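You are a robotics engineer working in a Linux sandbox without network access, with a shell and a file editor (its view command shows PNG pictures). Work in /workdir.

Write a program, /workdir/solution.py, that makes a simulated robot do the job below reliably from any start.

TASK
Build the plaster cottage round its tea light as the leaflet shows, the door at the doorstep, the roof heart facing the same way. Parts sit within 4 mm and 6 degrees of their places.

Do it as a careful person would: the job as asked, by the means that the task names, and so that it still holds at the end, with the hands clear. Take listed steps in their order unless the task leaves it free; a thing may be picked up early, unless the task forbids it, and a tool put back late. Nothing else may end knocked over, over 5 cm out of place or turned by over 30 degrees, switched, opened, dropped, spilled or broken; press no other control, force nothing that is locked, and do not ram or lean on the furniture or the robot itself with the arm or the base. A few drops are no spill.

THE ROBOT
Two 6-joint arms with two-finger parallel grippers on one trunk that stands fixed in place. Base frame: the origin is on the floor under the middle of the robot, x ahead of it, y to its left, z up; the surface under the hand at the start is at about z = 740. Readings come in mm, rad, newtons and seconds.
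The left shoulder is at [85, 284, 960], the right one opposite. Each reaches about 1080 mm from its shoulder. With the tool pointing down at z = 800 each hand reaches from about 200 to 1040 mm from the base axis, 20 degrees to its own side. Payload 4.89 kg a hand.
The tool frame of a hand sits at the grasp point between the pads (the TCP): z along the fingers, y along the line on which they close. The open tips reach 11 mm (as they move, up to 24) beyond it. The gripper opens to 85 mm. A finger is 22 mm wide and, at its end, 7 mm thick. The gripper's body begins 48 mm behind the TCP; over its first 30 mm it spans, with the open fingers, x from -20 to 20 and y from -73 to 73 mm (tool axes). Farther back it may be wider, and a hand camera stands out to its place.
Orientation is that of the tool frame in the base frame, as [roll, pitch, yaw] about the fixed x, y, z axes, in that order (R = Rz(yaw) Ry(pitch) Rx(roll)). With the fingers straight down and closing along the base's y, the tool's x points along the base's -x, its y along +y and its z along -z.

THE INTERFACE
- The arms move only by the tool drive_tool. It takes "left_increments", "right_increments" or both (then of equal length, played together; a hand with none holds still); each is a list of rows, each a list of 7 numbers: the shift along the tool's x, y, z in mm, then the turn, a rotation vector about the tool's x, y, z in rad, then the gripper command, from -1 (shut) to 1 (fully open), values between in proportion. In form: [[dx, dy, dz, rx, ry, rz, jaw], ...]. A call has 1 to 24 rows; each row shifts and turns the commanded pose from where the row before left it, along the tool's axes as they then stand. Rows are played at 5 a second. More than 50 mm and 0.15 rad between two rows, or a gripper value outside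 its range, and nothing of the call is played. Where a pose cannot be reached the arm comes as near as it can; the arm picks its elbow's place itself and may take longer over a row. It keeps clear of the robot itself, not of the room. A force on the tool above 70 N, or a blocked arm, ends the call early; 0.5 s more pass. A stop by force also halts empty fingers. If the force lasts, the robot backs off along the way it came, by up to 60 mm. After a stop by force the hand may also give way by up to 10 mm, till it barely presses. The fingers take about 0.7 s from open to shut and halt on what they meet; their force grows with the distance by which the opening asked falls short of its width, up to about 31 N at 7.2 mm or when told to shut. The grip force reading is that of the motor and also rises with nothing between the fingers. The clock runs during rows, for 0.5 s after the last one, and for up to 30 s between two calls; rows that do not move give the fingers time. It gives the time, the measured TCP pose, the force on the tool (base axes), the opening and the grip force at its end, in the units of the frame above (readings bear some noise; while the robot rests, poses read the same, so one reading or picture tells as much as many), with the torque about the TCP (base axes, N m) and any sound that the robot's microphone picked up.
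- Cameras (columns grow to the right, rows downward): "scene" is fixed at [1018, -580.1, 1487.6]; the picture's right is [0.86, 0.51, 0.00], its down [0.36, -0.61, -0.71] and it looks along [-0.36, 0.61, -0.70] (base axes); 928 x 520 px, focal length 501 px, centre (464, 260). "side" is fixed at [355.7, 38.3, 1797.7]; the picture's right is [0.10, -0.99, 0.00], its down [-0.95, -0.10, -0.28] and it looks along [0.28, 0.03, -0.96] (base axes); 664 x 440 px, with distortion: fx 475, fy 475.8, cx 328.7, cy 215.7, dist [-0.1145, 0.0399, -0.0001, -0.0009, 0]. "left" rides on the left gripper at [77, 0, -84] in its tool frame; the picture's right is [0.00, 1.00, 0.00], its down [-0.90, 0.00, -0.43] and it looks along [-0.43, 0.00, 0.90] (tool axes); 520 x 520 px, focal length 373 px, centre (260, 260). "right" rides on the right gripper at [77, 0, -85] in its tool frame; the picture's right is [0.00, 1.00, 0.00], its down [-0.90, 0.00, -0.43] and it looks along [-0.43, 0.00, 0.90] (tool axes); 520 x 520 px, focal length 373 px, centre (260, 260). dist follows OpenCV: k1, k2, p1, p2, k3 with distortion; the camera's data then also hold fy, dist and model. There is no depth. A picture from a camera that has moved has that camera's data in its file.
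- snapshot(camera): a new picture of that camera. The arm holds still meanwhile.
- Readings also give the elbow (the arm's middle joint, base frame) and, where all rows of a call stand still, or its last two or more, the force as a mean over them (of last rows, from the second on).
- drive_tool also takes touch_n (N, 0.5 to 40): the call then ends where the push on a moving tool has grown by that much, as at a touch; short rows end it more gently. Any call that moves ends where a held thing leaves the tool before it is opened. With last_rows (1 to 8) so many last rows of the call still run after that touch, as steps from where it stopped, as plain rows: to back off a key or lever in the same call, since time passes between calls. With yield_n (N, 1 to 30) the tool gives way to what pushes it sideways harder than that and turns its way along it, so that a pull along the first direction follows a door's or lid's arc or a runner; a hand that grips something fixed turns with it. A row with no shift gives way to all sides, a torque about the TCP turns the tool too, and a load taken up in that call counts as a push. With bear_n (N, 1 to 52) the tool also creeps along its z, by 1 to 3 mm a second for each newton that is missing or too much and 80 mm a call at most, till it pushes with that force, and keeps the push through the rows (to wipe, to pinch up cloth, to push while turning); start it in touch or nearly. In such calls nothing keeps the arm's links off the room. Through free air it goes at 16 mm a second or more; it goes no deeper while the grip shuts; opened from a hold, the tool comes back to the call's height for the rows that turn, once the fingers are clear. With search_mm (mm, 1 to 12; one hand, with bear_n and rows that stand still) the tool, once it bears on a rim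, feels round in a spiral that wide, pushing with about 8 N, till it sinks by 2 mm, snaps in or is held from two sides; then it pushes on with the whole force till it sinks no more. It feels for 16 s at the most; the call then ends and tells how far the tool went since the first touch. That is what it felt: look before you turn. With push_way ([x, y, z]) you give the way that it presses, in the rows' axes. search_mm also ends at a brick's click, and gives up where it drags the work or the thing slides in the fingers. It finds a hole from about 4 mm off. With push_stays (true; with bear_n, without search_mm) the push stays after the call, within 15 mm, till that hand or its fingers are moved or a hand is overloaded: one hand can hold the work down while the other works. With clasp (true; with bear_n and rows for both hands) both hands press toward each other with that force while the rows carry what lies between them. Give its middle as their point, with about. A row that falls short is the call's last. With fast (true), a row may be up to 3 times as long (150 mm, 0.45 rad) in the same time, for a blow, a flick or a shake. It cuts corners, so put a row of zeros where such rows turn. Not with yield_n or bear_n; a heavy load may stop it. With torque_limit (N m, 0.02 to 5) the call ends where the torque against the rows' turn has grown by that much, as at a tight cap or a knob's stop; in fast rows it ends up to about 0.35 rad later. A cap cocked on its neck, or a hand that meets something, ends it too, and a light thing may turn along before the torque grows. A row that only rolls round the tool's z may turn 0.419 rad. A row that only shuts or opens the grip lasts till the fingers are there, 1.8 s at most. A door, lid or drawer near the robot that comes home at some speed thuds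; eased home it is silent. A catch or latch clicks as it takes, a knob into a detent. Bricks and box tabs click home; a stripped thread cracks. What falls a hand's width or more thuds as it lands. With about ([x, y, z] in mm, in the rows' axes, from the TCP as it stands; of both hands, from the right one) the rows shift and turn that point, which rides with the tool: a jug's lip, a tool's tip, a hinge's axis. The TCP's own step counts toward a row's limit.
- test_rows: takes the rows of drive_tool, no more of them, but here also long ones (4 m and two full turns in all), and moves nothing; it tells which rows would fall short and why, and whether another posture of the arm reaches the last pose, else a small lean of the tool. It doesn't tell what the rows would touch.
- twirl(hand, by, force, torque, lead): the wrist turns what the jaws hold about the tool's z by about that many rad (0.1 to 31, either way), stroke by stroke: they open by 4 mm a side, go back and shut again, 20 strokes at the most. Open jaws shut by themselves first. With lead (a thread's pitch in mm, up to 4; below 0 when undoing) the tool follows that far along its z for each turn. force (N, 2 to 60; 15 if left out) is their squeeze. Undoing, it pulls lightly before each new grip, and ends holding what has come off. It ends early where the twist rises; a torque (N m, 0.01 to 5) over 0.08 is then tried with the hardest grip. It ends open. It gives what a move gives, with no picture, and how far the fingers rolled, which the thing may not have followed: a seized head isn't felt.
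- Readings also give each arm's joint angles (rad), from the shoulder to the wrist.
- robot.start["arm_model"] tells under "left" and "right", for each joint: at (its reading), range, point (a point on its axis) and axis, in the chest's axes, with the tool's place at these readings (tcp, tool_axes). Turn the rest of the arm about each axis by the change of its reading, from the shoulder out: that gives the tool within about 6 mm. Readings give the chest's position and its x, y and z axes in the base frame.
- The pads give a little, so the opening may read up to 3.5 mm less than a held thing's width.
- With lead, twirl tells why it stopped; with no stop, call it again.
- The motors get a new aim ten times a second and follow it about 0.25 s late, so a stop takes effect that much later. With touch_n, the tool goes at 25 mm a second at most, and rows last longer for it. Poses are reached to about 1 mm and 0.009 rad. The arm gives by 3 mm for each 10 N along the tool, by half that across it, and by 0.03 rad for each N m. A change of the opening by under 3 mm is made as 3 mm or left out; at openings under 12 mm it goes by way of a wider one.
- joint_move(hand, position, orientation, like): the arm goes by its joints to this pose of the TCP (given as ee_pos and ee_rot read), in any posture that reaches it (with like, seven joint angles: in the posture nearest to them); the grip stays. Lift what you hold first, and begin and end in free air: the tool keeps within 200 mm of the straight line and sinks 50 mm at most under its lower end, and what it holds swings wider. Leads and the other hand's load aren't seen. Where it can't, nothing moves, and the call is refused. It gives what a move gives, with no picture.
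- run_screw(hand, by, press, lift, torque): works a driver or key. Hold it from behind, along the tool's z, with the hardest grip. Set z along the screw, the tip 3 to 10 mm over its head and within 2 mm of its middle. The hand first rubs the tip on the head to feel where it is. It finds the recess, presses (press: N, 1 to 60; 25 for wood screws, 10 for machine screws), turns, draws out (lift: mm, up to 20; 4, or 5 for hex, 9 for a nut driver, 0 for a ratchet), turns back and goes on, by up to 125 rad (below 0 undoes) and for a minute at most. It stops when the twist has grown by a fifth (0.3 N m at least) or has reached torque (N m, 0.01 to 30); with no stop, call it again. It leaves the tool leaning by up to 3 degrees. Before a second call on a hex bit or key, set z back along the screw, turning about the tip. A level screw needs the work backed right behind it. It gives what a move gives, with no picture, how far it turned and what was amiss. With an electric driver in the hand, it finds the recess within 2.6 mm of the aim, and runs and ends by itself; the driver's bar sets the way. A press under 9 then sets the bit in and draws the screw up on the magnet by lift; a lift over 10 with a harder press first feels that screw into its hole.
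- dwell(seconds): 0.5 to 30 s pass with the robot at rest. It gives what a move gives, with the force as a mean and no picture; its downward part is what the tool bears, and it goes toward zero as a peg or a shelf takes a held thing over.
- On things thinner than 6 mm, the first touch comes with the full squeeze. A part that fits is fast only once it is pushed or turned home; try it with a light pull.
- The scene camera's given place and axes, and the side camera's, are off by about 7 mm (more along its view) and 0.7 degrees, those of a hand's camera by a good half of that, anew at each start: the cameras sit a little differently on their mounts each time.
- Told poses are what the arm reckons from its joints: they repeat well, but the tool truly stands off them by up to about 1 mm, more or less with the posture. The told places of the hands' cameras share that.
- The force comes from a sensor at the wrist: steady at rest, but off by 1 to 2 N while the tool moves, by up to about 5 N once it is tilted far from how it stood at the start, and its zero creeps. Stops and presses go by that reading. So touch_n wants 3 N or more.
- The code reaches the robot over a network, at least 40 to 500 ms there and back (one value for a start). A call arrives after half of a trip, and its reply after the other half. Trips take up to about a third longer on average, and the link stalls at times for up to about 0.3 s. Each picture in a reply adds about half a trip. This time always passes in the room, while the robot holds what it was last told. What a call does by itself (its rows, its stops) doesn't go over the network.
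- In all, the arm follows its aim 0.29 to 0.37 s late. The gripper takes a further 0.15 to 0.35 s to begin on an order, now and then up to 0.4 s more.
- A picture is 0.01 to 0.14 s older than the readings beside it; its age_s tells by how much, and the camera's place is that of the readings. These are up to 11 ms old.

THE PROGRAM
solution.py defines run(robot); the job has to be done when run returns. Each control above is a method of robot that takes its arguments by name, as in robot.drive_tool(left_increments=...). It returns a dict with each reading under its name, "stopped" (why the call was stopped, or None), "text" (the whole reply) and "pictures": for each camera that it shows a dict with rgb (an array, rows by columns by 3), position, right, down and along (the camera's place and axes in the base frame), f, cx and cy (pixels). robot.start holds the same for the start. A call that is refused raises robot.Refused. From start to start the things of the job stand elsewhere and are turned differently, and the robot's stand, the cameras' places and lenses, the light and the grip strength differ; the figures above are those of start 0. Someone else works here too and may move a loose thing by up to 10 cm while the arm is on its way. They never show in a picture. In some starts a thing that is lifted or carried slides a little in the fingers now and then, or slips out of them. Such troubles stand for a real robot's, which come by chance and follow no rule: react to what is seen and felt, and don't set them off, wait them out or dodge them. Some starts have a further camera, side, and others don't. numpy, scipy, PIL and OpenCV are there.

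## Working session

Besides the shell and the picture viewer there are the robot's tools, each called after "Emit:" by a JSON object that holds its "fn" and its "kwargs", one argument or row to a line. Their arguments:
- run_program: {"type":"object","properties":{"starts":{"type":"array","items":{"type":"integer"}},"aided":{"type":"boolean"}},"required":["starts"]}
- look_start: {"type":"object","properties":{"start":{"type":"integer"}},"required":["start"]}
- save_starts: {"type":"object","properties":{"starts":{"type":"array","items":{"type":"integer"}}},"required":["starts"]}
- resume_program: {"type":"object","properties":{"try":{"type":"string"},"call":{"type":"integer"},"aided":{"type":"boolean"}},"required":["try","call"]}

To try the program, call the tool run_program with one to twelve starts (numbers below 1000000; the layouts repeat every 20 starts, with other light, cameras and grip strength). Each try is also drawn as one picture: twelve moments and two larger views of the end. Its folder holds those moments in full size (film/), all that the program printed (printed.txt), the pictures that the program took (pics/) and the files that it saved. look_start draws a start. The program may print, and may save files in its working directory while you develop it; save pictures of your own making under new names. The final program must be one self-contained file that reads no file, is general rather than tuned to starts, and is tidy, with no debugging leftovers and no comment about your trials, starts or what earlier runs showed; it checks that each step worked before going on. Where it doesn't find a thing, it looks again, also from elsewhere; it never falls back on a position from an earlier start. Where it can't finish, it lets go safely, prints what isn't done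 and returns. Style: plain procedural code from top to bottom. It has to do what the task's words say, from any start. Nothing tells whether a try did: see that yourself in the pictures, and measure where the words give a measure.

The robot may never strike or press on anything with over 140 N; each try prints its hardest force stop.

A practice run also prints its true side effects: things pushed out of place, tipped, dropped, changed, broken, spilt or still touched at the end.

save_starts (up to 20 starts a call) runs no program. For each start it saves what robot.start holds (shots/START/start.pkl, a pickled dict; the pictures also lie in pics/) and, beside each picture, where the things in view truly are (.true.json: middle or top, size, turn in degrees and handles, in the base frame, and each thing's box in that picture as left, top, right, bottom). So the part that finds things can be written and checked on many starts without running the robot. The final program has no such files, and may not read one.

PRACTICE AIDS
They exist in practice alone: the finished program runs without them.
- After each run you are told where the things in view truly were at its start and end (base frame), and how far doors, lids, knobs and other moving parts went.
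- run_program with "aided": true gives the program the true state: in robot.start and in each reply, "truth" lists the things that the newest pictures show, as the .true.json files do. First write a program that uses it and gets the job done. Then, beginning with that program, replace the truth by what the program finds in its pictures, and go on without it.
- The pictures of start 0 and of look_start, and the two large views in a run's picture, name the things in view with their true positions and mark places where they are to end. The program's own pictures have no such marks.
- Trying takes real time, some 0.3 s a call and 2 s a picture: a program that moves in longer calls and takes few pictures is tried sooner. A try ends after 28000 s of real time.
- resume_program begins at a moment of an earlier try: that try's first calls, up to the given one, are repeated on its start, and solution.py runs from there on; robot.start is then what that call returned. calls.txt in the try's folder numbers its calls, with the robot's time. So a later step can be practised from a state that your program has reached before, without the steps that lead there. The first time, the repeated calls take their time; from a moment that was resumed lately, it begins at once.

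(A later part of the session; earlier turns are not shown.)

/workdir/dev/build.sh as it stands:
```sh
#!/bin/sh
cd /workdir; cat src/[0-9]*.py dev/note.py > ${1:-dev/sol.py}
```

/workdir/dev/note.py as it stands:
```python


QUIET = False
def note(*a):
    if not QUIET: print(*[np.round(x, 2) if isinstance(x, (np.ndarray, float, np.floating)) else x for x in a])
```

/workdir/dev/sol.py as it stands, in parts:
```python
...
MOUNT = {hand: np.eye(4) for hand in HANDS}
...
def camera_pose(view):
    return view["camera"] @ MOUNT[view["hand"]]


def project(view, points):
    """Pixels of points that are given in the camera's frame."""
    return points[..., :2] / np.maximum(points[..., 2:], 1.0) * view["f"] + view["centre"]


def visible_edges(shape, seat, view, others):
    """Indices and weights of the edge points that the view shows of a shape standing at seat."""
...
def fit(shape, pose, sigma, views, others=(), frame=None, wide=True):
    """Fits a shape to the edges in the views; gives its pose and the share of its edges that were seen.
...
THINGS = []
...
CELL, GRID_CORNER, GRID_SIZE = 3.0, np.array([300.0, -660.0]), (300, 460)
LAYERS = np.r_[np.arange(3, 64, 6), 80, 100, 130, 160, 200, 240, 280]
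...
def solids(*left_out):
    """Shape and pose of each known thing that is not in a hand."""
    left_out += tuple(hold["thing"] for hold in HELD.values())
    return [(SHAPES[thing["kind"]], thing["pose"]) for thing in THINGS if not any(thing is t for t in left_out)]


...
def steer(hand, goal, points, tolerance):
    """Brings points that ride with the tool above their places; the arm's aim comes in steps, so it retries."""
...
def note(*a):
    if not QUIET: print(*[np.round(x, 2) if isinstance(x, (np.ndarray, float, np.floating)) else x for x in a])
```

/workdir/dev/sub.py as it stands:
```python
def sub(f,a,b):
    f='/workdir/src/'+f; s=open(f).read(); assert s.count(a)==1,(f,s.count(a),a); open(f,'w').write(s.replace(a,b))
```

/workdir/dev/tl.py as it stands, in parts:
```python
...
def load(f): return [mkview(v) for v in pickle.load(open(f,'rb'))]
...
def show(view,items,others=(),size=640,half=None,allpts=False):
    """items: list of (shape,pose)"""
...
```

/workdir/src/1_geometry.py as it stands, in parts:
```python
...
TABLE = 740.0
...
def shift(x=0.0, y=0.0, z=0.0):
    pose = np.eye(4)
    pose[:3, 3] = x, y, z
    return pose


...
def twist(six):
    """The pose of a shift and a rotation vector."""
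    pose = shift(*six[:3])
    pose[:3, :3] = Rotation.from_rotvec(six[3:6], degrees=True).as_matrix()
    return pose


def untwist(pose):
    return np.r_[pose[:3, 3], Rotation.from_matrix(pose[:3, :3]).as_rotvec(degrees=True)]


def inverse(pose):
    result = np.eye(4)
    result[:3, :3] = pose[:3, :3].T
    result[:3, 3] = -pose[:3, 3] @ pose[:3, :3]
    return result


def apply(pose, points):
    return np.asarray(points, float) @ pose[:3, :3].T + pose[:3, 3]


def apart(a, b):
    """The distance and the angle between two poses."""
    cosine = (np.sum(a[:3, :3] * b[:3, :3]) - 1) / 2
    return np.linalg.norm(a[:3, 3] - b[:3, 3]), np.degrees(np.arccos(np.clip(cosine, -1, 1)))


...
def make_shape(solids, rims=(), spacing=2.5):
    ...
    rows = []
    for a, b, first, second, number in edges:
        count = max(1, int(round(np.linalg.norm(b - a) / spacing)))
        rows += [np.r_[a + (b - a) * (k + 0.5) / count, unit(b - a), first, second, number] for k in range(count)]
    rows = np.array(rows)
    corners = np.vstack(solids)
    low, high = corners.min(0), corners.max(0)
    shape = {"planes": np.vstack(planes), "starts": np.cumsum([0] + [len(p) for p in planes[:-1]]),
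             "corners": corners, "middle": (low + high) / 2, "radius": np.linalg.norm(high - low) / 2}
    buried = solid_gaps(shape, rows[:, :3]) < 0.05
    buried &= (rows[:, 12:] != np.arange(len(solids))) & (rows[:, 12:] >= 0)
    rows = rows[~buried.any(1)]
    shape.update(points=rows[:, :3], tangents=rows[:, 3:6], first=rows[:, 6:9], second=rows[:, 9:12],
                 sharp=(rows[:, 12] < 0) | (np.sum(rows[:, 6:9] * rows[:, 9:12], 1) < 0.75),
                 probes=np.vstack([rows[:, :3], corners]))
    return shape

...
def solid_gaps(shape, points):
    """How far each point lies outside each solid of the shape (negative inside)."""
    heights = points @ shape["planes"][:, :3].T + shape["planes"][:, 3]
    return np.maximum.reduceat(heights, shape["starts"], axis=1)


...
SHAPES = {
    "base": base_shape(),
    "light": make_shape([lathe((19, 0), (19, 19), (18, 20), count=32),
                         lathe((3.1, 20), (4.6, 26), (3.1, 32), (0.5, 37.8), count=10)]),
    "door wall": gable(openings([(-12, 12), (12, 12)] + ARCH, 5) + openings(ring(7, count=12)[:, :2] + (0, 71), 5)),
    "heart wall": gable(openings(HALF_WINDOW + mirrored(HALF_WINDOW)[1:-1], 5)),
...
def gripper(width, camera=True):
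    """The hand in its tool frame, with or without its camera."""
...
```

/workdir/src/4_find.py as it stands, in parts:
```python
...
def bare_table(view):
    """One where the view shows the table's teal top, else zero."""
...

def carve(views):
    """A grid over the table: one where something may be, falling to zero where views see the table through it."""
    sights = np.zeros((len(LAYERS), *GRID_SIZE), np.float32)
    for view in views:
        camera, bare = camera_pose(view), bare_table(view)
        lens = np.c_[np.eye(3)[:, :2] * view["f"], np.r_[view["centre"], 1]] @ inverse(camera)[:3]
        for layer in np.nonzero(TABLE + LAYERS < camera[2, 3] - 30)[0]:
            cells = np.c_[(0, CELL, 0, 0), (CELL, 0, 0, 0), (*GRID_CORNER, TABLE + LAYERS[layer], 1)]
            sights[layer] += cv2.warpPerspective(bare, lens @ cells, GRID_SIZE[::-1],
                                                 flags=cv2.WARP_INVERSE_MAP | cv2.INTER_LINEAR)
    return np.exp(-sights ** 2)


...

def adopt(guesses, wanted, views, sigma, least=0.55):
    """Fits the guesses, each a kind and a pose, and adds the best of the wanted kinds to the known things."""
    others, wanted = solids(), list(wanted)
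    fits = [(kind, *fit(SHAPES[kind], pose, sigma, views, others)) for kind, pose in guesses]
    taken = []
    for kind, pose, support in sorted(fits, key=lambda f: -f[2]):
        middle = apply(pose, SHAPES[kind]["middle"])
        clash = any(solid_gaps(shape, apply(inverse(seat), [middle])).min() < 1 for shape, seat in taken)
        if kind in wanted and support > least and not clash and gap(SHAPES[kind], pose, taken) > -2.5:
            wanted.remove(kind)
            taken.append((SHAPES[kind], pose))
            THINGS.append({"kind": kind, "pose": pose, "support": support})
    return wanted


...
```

```bash
cd /workdir/dev; python3 - <<'EOF'
from sub import sub
sub('4_find.py','''def carve(views):
    """A grid over the table: one where something may be, falling to zero where views see the table through it."""
    sights = np.zeros((len(LAYERS), *GRID_SIZE), np.float32)
    for view in views:
        camera, bare = camera_pose(view), bare_table(view)
        lens = np.c_[np.eye(3)[:, :2] * view["f"], np.r_[view["centre"], 1]] @ inverse(camera)[:3]
        for layer in np.nonzero(TABLE + LAYERS < camera[2, 3] - 30)[0]:
            cells = np.c_[(0, CELL, 0, 0), (CELL, 0, 0, 0), (*GRID_CORNER, TABLE + LAYERS[layer], 1)]
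            sights[layer] += cv2.warpPerspective(bare, lens @ cells, GRID_SIZE[::-1],
                                                 flags=cv2.WARP_INVERSE_MAP | cv2.INTER_LINEAR)
    return np.exp(-sights ** 2)
''','''def cast(view, picture, corner, cell, size, heights):
    """What a picture shows along the view's line of sight to each cell of a grid (layer, x, y)."""
    camera, grid = camera_pose(view), np.zeros((len(heights), *size, *picture.shape[2:]), np.float32)
    lens = np.c_[np.eye(3)[:, :2] * view["f"], np.r_[view["centre"], 1]] @ inverse(camera)[:3]
    for layer in np.nonzero(heights < camera[2, 3] - 30)[0]:
        cells = np.c_[(0, cell, 0, 0), (cell, 0, 0, 0), (*corner, heights[layer], 1)]
        grid[layer] = cv2.warpPerspective(picture, lens @ cells, size[::-1],
                                          flags=cv2.WARP_INVERSE_MAP | cv2.INTER_LINEAR)
    return grid


def carve(views):
    """A grid over the table: one where something may be, falling to zero where views see the table through it."""
    return np.exp(-sum(cast(view, bare_table(view), GRID_CORNER, CELL, GRID_SIZE, TABLE + LAYERS)
                       for view in views) ** 2)
''')
sub('4_find.py','''def adopt(''','''def clues(view):
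    """Three maps of a view: nearness to edges that no known thing explains, bare table, and all but the hand."""
    grey, things = cv2.GaussianBlur(view["image"].mean(2), (0, 0), 1.0), solids()
    edges = cv2.Canny(*(np.int16(16 * cv2.Sobel(grey, -1, k, 1 - k)) for k in (1, 0)), 200, 400, L2gradient=True)
    for shape, pose in things:
        index, _ = visible_edges(shape, pose, view, [other for other in things if other[1] is not pose])
        for end in (-1, 0, 1):
            points = shape["points"][index] + end * shape["spacing"] / 3 * shape["tangents"][index]
            for pixel in np.rint(project(view, apply(inverse(camera_pose(view)) @ pose, points))).astype(int):
                cv2.circle(edges, pixel.tolist(), 3, 0, -1)
    clear = np.ones(grey.shape, np.float32)
    for corners in gripper(round(view["width"]), False)["solids"][:8]:
        pixels = project(view, apply(inverse(camera_pose(view)) @ view["tool"], corners))
        cv2.fillConvexPoly(clear, cv2.convexHull(np.clip(pixels, -2000, 2000).astype(np.int32)), 0)
    clear = cv2.erode(clear, np.ones((9, 9)))
    near = np.exp(-0.5 * (cv2.distanceTransform(255 - edges, cv2.DIST_L2, 5) / 2.5) ** 2)
    return np.dstack([(near - cv2.GaussianBlur(near, (0, 0), 12)) * clear, bare_table(view), clear])


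def evidence(views, corner, cell, size):
    """Grids (x, y, z) of how well the views agree on an unexplained edge, and of where no part can be."""
    heights = corner[2] + cell * np.arange(size[2])
    sums = sum(cast(view, clues(view), corner[:2], cell, size[:2], heights) for view in views).transpose(3, 1, 2, 0)
    cells = corner + cell * np.indices(size).transpose(1, 2, 3, 0)
    barred = np.maximum(ndimage.minimum_filter(1 - np.exp(-sums[1] ** 2), 3), cells[..., 2] < TABLE - 2)
    for shape, pose in solids():
        corners = apply(pose, shape["corners"])
        near = np.all((cells > corners.min(0)) & (cells < corners.max(0)), 3)
        barred[near] += solid_gaps(shape, apply(inverse(pose), cells[near])).min(1, initial=0) < -2
    return sums[0] / (sums[2] + 2), barred


def tumbled_matches(kind, near, views, count=10):
    """Poses, in any attitude, at which a part's edges match what the views show round a point."""
    shape, random, cell, size = SHAPES[kind], np.random.default_rng(0), 2.0, (160, 160, 84)
    corner = np.r_[near[:2] - 160, TABLE - 8]
    edges, barred = evidence(views, corner, cell, size)
    points = (shape["points"][random.permutation(len(shape["points"]))[:120]] - shape["middle"]) / cell

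    def scores(grid, places, turns):
        cells = np.rint(points @ turns.as_matrix().transpose(0, 2, 1) + places[:, None]).astype(int)
        return grid.ravel()[np.ravel_multi_index(cells.transpose(2, 0, 1), size, mode="clip")].mean(1)

    turns = Rotation.from_euler("zyz", random.uniform(0, 2 * np.pi, (40000, 3)))
    turns = Rotation.from_euler("z", random.uniform(0, 7, (40000, 1))) * Rotation.create_group("O")[
        random.integers(24, size=40000)] * Rotation.from_rotvec(random.normal(0, 0.5, (40000, 3)) * random.random((40000, 1)) ** 2)
    lowest = (points @ turns.as_matrix()[:, 2].T).min(0)
    places = np.c_[random.normal(80, 24, (40000, 2)), 4 - lowest + 45 * random.random(40000) ** 4]
    for blur, kept in ((3.0, 600), (2.0, 400), (1.0, 200), (0.5, 100)):
        grid = ndimage.gaussian_filter(edges - 0.3 * barred, blur)
        best = scores(grid, places, turns)
        chosen = np.argsort(-best)[:kept]
        best, places, turns = best[chosen], places[chosen], turns[chosen]
        for _ in range(80):
            stride = blur * random.random((kept, 1))
            shifted = places + stride * random.normal(size=(kept, 3))
            turned = Rotation.from_rotvec(stride * random.normal(size=(kept, 3)) * 3 / shape["radius"]) * turns
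            tried = scores(grid, shifted, turned)
            better = (tried > best)[:, None]
            best, places = np.maximum(best, tried), np.where(better, shifted, places)
            turns = Rotation.from_quat(np.where(better, turned.as_quat(), turns.as_quat()))
    poses = []
    for k in np.argsort(-best):
        pose = twist(np.r_[corner + cell * places[k], turns[k].as_rotvec(degrees=True)])
        if len(poses) < count and all(max(np.divide(apart(pose, other), (5, 12))) > 1 for other in poses):
            poses.append(pose)
            note("   cand", best[k], untwist(pose))  #DEV
    return [pose @ shift(*-shape["middle"]) for pose in poses]


def adopt(''')
sub('1_geometry.py','''             "corners": corners, "middle"''','''             "solids": solids, "spacing": spacing, "corners": corners, "middle"''')
EOF
cat > g1.py <<'EOF'
from tl import *
import glob,sol
def case(run,ns,kind,near):
    d=sorted(glob.glob(f'/workdir/runs/*{run}'))[-1]
    V,F=pickle.load(open(d+'/views.pkl','rb'))
    views=[V[n] for n in ns]
    for v in V: v['image']=v['image'].astype(np.float32)
    for v in views: MOUNT[v['hand']]=v['mount']
    T=[dict(kind=k,pose=p) for k,p,s in V[ns[-1]+1]['things']]
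    THINGS[:]=[t for t in T if not(t['kind']==kind and np.linalg.norm(t['pose'][:2,3]-near[:2])<60)]
    sol.QUIET=True
    t=time.time(); P=tumbled_matches(kind,np.array(near,float),views); t1=time.time()
    R=[fit(SHAPES[kind],p,(2,2,2,3,3,3),views,solids()) for p in P]
    print(run,kind,'t',round(t1-t,1),round(time.time()-t1,1),[ (tr.get('middle')) for v in views[-1:] for tr in v['truth'] if kind in tr['name']] if views[-1]['truth'] else '')
    for p,s in R[:6]: print('   ',round(s,2),apply(p,SHAPES[kind]['middle']),p[:3,2])
    p,s=max(R,key=lambda r:r[1])
    vs=sorted(views,key=lambda v:-len(visible_edges(SHAPES[kind],p,v,solids())[0]))[:2]
    return [show(v,[(SHAPES[kind],p)],solids(),380) for v in vs]
if __name__=='__main__':
    I=[case('020_start4',list(range(46,58)),'heart wall',(655,273,875)),case('020_start5',list(range(35,47)),'heart wall',(720,360,800)),
       case('020_start9',list(range(46,58)),'side wall',(579,376,850)),case('020_start8',list(range(50,62)),'heart wall',(604,64,800))]
    cv2.imwrite('m.png',np.hstack([np.vstack(i) for i in I])[...,::-1])
EOF
sh build.sh; OMP_NUM_THREADS=1 python3 g1.py 2>&1 | tail -32
```

```text
020_start4 heart wall t 2.1 0.6 [None]
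    0.98 [732.73 297.69 744.94] [ 0.88 -0.48  0.01]
    0.98 [732.72 297.68 744.98] [ 0.88 -0.48  0.01]
    0.42 [610.26 340.01 796.66] [-0.33 -0.38 -0.86]
    0.44 [625.87 307.34 753.62] [ 0.86 -0.46 -0.23]
    0.36 [623.94 319.55 787.05] [-0.26 -0.78 -0.57]
    0.42 [610.21 316.84 789.92] [-0.56 -0.78 -0.28]
020_start5 heart wall t 2.1 0.6 [None]
    0.98 [758.7  369.69 754.86] [ 0.15  0.99 -0.05]
    0.46 [656.09 314.2  794.8 ] [ 0.12 -0.99 -0.01]
    0.46 [656.17 314.05 794.8 ] [ 0.12 -0.99 -0.01]
    0.43 [656.24 313.34 794.87] [ 0.09 -1.    0.04]
    0.4 [656.87 313.28 801.15] [ 0.15 -0.99  0.  ]
    0.43 [657.28 309.98 793.53] [ 0.06 -0.99  0.09]
020_start9 side wall t 2.0 0.5 [None, None]
    0.46 [619.84 286.43 780.46] [-0.11  0.01 -0.99]
    0.52 [615.42 324.91 784.13] [-0.28 -0.04 -0.96]
    0.49 [619.19 302.53 784.33] [-0.27 -0.05 -0.96]
    0.58 [614.5  317.93 789.02] [-0.2   0.01 -0.98]
    0.44 [620.4  293.11 783.65] [-0.28  0.06 -0.96]
    0.49 [620.06 297.03 784.26] [-0.26 -0.04 -0.96]
020_start8 heart wall t 2.1 0.8 [None]
    0.82 [599.1   75.43 813.81] [-0.12  0.19  0.97]
    0.43 [597.11  82.99 808.15] [-0.1   0.18  0.98]
    0.82 [599.1   75.44 813.71] [-0.12  0.19  0.97]
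    0.82 [599.1   75.45 813.75] [-0.12  0.19  0.97]
    0.27 [610.59  14.87 792.14] [ 0.24 -0.68 -0.69]
    0.28 [608.61  56.89 799.03] [-0.97  0.02  0.25]
```

```bash
cd /workdir/dev; cat > g2.py <<'EOF'
from tl import *
import glob,sol
out=[]
for run,n,kind,near in (('020_start9',55,'side wall',(579,376)),('020_start5',44,'heart wall',(720,360)),('020_start8',56,'heart wall',(604,64))):
    V,F=pickle.load(open(sorted(glob.glob(f'/workdir/runs/*{run}'))[-1]+'/views.pkl','rb'))
    v=V[n]; v['image']=v['image'].astype(np.float32); MOUNT[v['hand']]=v['mount']
    THINGS[:]=[dict(kind=k,pose=p) for k,p,s in V[n+7]['things'] if not(k==kind and np.linalg.norm(p[:2,3]-near)<60)]
    c=clues(v); im=v['image'].copy()
    logs=np.log(cv2.GaussianBlur(im,(0,0),0.8)+6); t=logs[...,2]-logs[...,0]
    out.append(np.vstack([im,np.dstack([c[...,0].clip(0,1)*255,c[...,1]*90,(t<-0.3)*200])*(0.3+0.7*c[...,2:])]))
cv2.imwrite('m.png',np.hstack(out)[...,::-1].astype(np.uint8))
EOF
OMP_NUM_THREADS=1 python3 g2.py
```

```text
(no output)
```

View /workdir/dev/m.png

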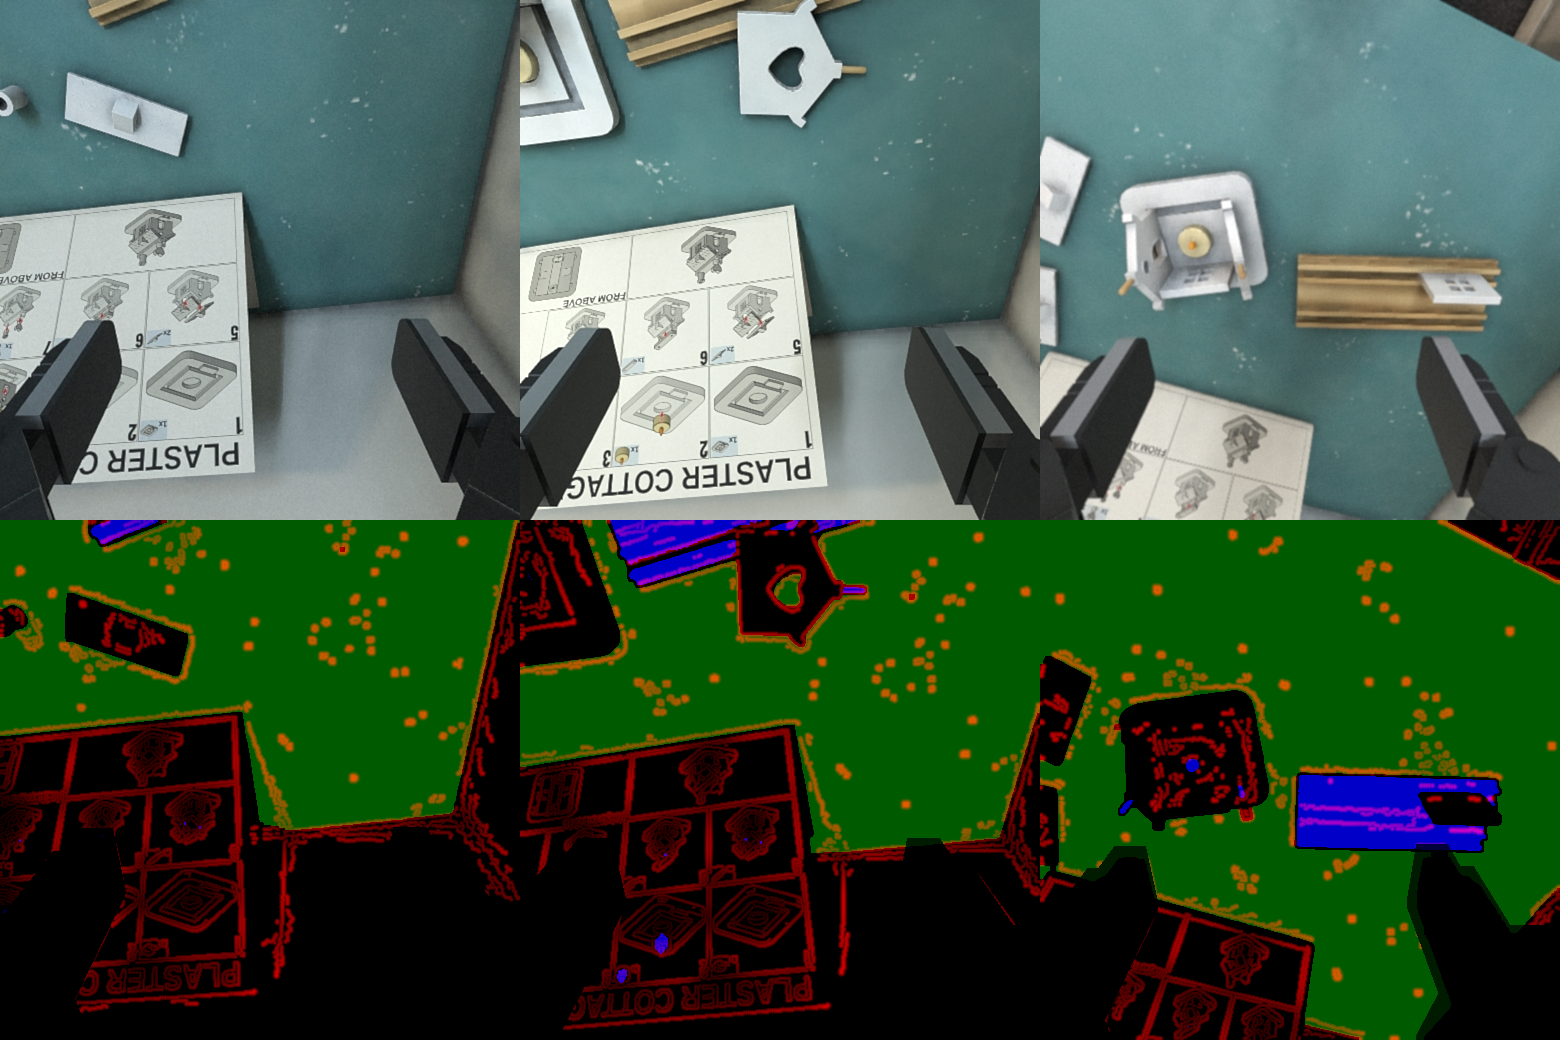

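```bash
cd /workdir/dev; python3 - <<'EOF'
from sub import sub
sub('4_find.py','''def clues(view):
    """Three maps of a view: nearness to edges that no known thing explains, bare table, and all but the hand."""
''','''def clues(view, kind):
    """Three maps of a view: nearness to edges that no known thing explains, background, and all but the hand."""
''')
sub('4_find.py','''    near = np.exp(-0.5 * (cv2.distanceTransform(255 - edges, cv2.DIST_L2, 5) / 2.5) ** 2)
    return np.dstack([(near - cv2.GaussianBlur(near, (0, 0), 12)) * clear, bare_table(view), clear])
''','''    red, _, blue = cv2.split(cv2.GaussianBlur(view["image"], (0, 0), 1.5) + 6)
    background = np.maximum(bare_table(view), (blue < 0.72 * red) & (kind != "light")) * clear
    edges[cv2.erode(background, np.ones((7, 7))) > 0] = 0
    near = np.exp(-0.5 * (cv2.distanceTransform(255 - edges, cv2.DIST_L2, 5) / 2.5) ** 2)
    return np.dstack([(near - cv2.GaussianBlur(near, (0, 0), 12)) * clear, background, clear])
''')
sub('4_find.py','def evidence(views, corner','def evidence(kind, views, corner')
sub('4_find.py','clues(view), corner','clues(view, kind), corner')
sub('4_find.py','= evidence(views, corner','= evidence(kind, views, corner')
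EOF
sed -i 's/R\[:6\]/sorted(R,key=lambda r:-r[1])[:3]/' g1.py; sh build.sh; OMP_NUM_THREADS=1 python3 g1.py 2>&1 | tail -32
```

```text
020_start4 heart wall t 2.1 0.6 [None]
    0.98 [732.73 297.69 744.94] [ 0.88 -0.48  0.01]
    0.98 [732.72 297.69 744.95] [ 0.88 -0.48  0.01]
    0.9 [732.29 297.74 746.41] [ 0.87 -0.49 -0.01]
020_start5 heart wall t 2.1 0.8 [None]
    0.98 [758.7  369.69 754.86] [ 0.15  0.99 -0.04]
    0.98 [758.69 369.68 754.89] [ 0.15  0.99 -0.04]
    0.79 [758.55 369.56 757.65] [ 0.15  0.98 -0.08]
020_start9 side wall t 2.1 0.2 [None, None]
    0.92 [576.34 396.78 779.93] [-0.  0. -1.]
    0.92 [576.16 396.79 779.81] [-0.01  0.   -1.  ]
    0.49 [681.71 466.21 860.19] [ 0.99 -0.06  0.1 ]
020_start8 heart wall t 2.1 0.8 [None]
    0.75 [599.8   75.39 812.87] [-0.13  0.18  0.98]
    0.53 [600.66  76.2  810.15] [-0.16  0.13  0.98]
    0.4 [603.5   84.3  803.89] [-0.17  0.02  0.99]
```

```bash
cd /workdir/dev; cat > g3.py <<'EOF'
# per-piece supports in the look after each release, and at-grip supports
from tl import *
import glob,sol,collections,re
sol.QUIET=True
S=collections.defaultdict(list)
for d in sorted(glob.glob('/workdir/runs/021*'))[:8]:
    V,F=pickle.load(open(d+'/views.pkl','rb'))
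    for a,v,b in zip(V,V[1:],V[2:]):
        if a['held'] and not v['held'] and sum(1 for t in b['things'] if t[2])>sum(1 for t in a['things'] if t[2]):
            v['image']=v['image'].astype(np.float32); MOUNT[v['hand']]=v['mount']
            THINGS[:]=[dict(kind=k,pose=p,step=s) for k,p,s in b['things']]
            for t in THINGS:
                if t['step']:
                    sh=SHAPES[t['kind']]; w=visible_edges(sh,t['pose'],v,solids(t))[1].sum()
                    p,s=fit(sh,t['pose'],(0.7,0.7,0.3,0.7,0.7,0.7),[v],solids(t),wide=False)
                    if w>12: S[t['kind']].append((round(s,2),int(w)))
for k,v in S.items(): print(k,len(v),[(float(a),b) for a,b in sorted(v)[:7]])
G=collections.defaultdict(list)
for f in glob.glob('/workdir/runs/021*/log.txt'):
    t=open(f).read()
    for k,a,b in re.findall(r'pick (.*?) (?:left|right).*?\n(?:steer.*\n)*gripped.*\n.*\nheld (\S+) (\S+)',t): G[k].append(float(b))
print({k:sorted(v)[:2] for k,v in G.items()})
EOF
OMP_NUM_THREADS=1 python3 g3.py; grep -h "^stock" ../runs/020_start9/log.txt | grep -o "('side[^)]*)"
```

```text
light 47 [(0.75, 32), (0.78, 57), (0.81, 35), (0.82, 50), (0.82, 57), (0.83, 57), (0.83, 57)]
door wall 55 [(0.23, 124), (0.81, 66), (0.81, 93), (0.82, 32), (0.84, 124), (0.85, 32), (0.86, 121)]
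heart wall 53 [(0.76, 142), (0.82, 34), (0.84, 34), (0.84, 115), (0.85, 60), (0.85, 97), (0.85, 134)]
side wall 40 [(0.71, 51), (0.8, 72), (0.87, 72), (0.89, 76), (0.9, 71), (0.92, 74), (0.92, 80)]
slab 50 [(0.61, 100), (0.72, 93), (0.78, 94), (0.8, 94), (0.82, 152), (0.83, 106), (0.84, 149)]
beam 14 [(0.74, 118), (0.77, 140), (0.85, 120), (0.88, 138), (0.89, 122), (0.89, 137), (0.9, 120)]
heart 7 [(0.78, 64), (0.83, 61), (0.88, 61), (0.89, 60), (0.93, 61), (0.95, 58), (0.97, 61)]
{'light': [0.91, 0.94], 'door wall': [0.89, 0.93], 'heart wall': [0.73, 0.95], 'side wall': [0.73, 0.92], 'slab': [0.88, 0.92], 'beam': [0.99, 1.0], 'heart': [0.86, 0.91], 'chimney': [0.88, 0.89]}
('side wall', 602.0, 247.0, 0.91)
('side wall', 579.0, 377.0, 0.9)
('side wall', 581.0, 372.0, 0.61)
('side wall', 579.0, 379.0, 0.65)
('side wall', 582.0, 374.0, 0.62)
```

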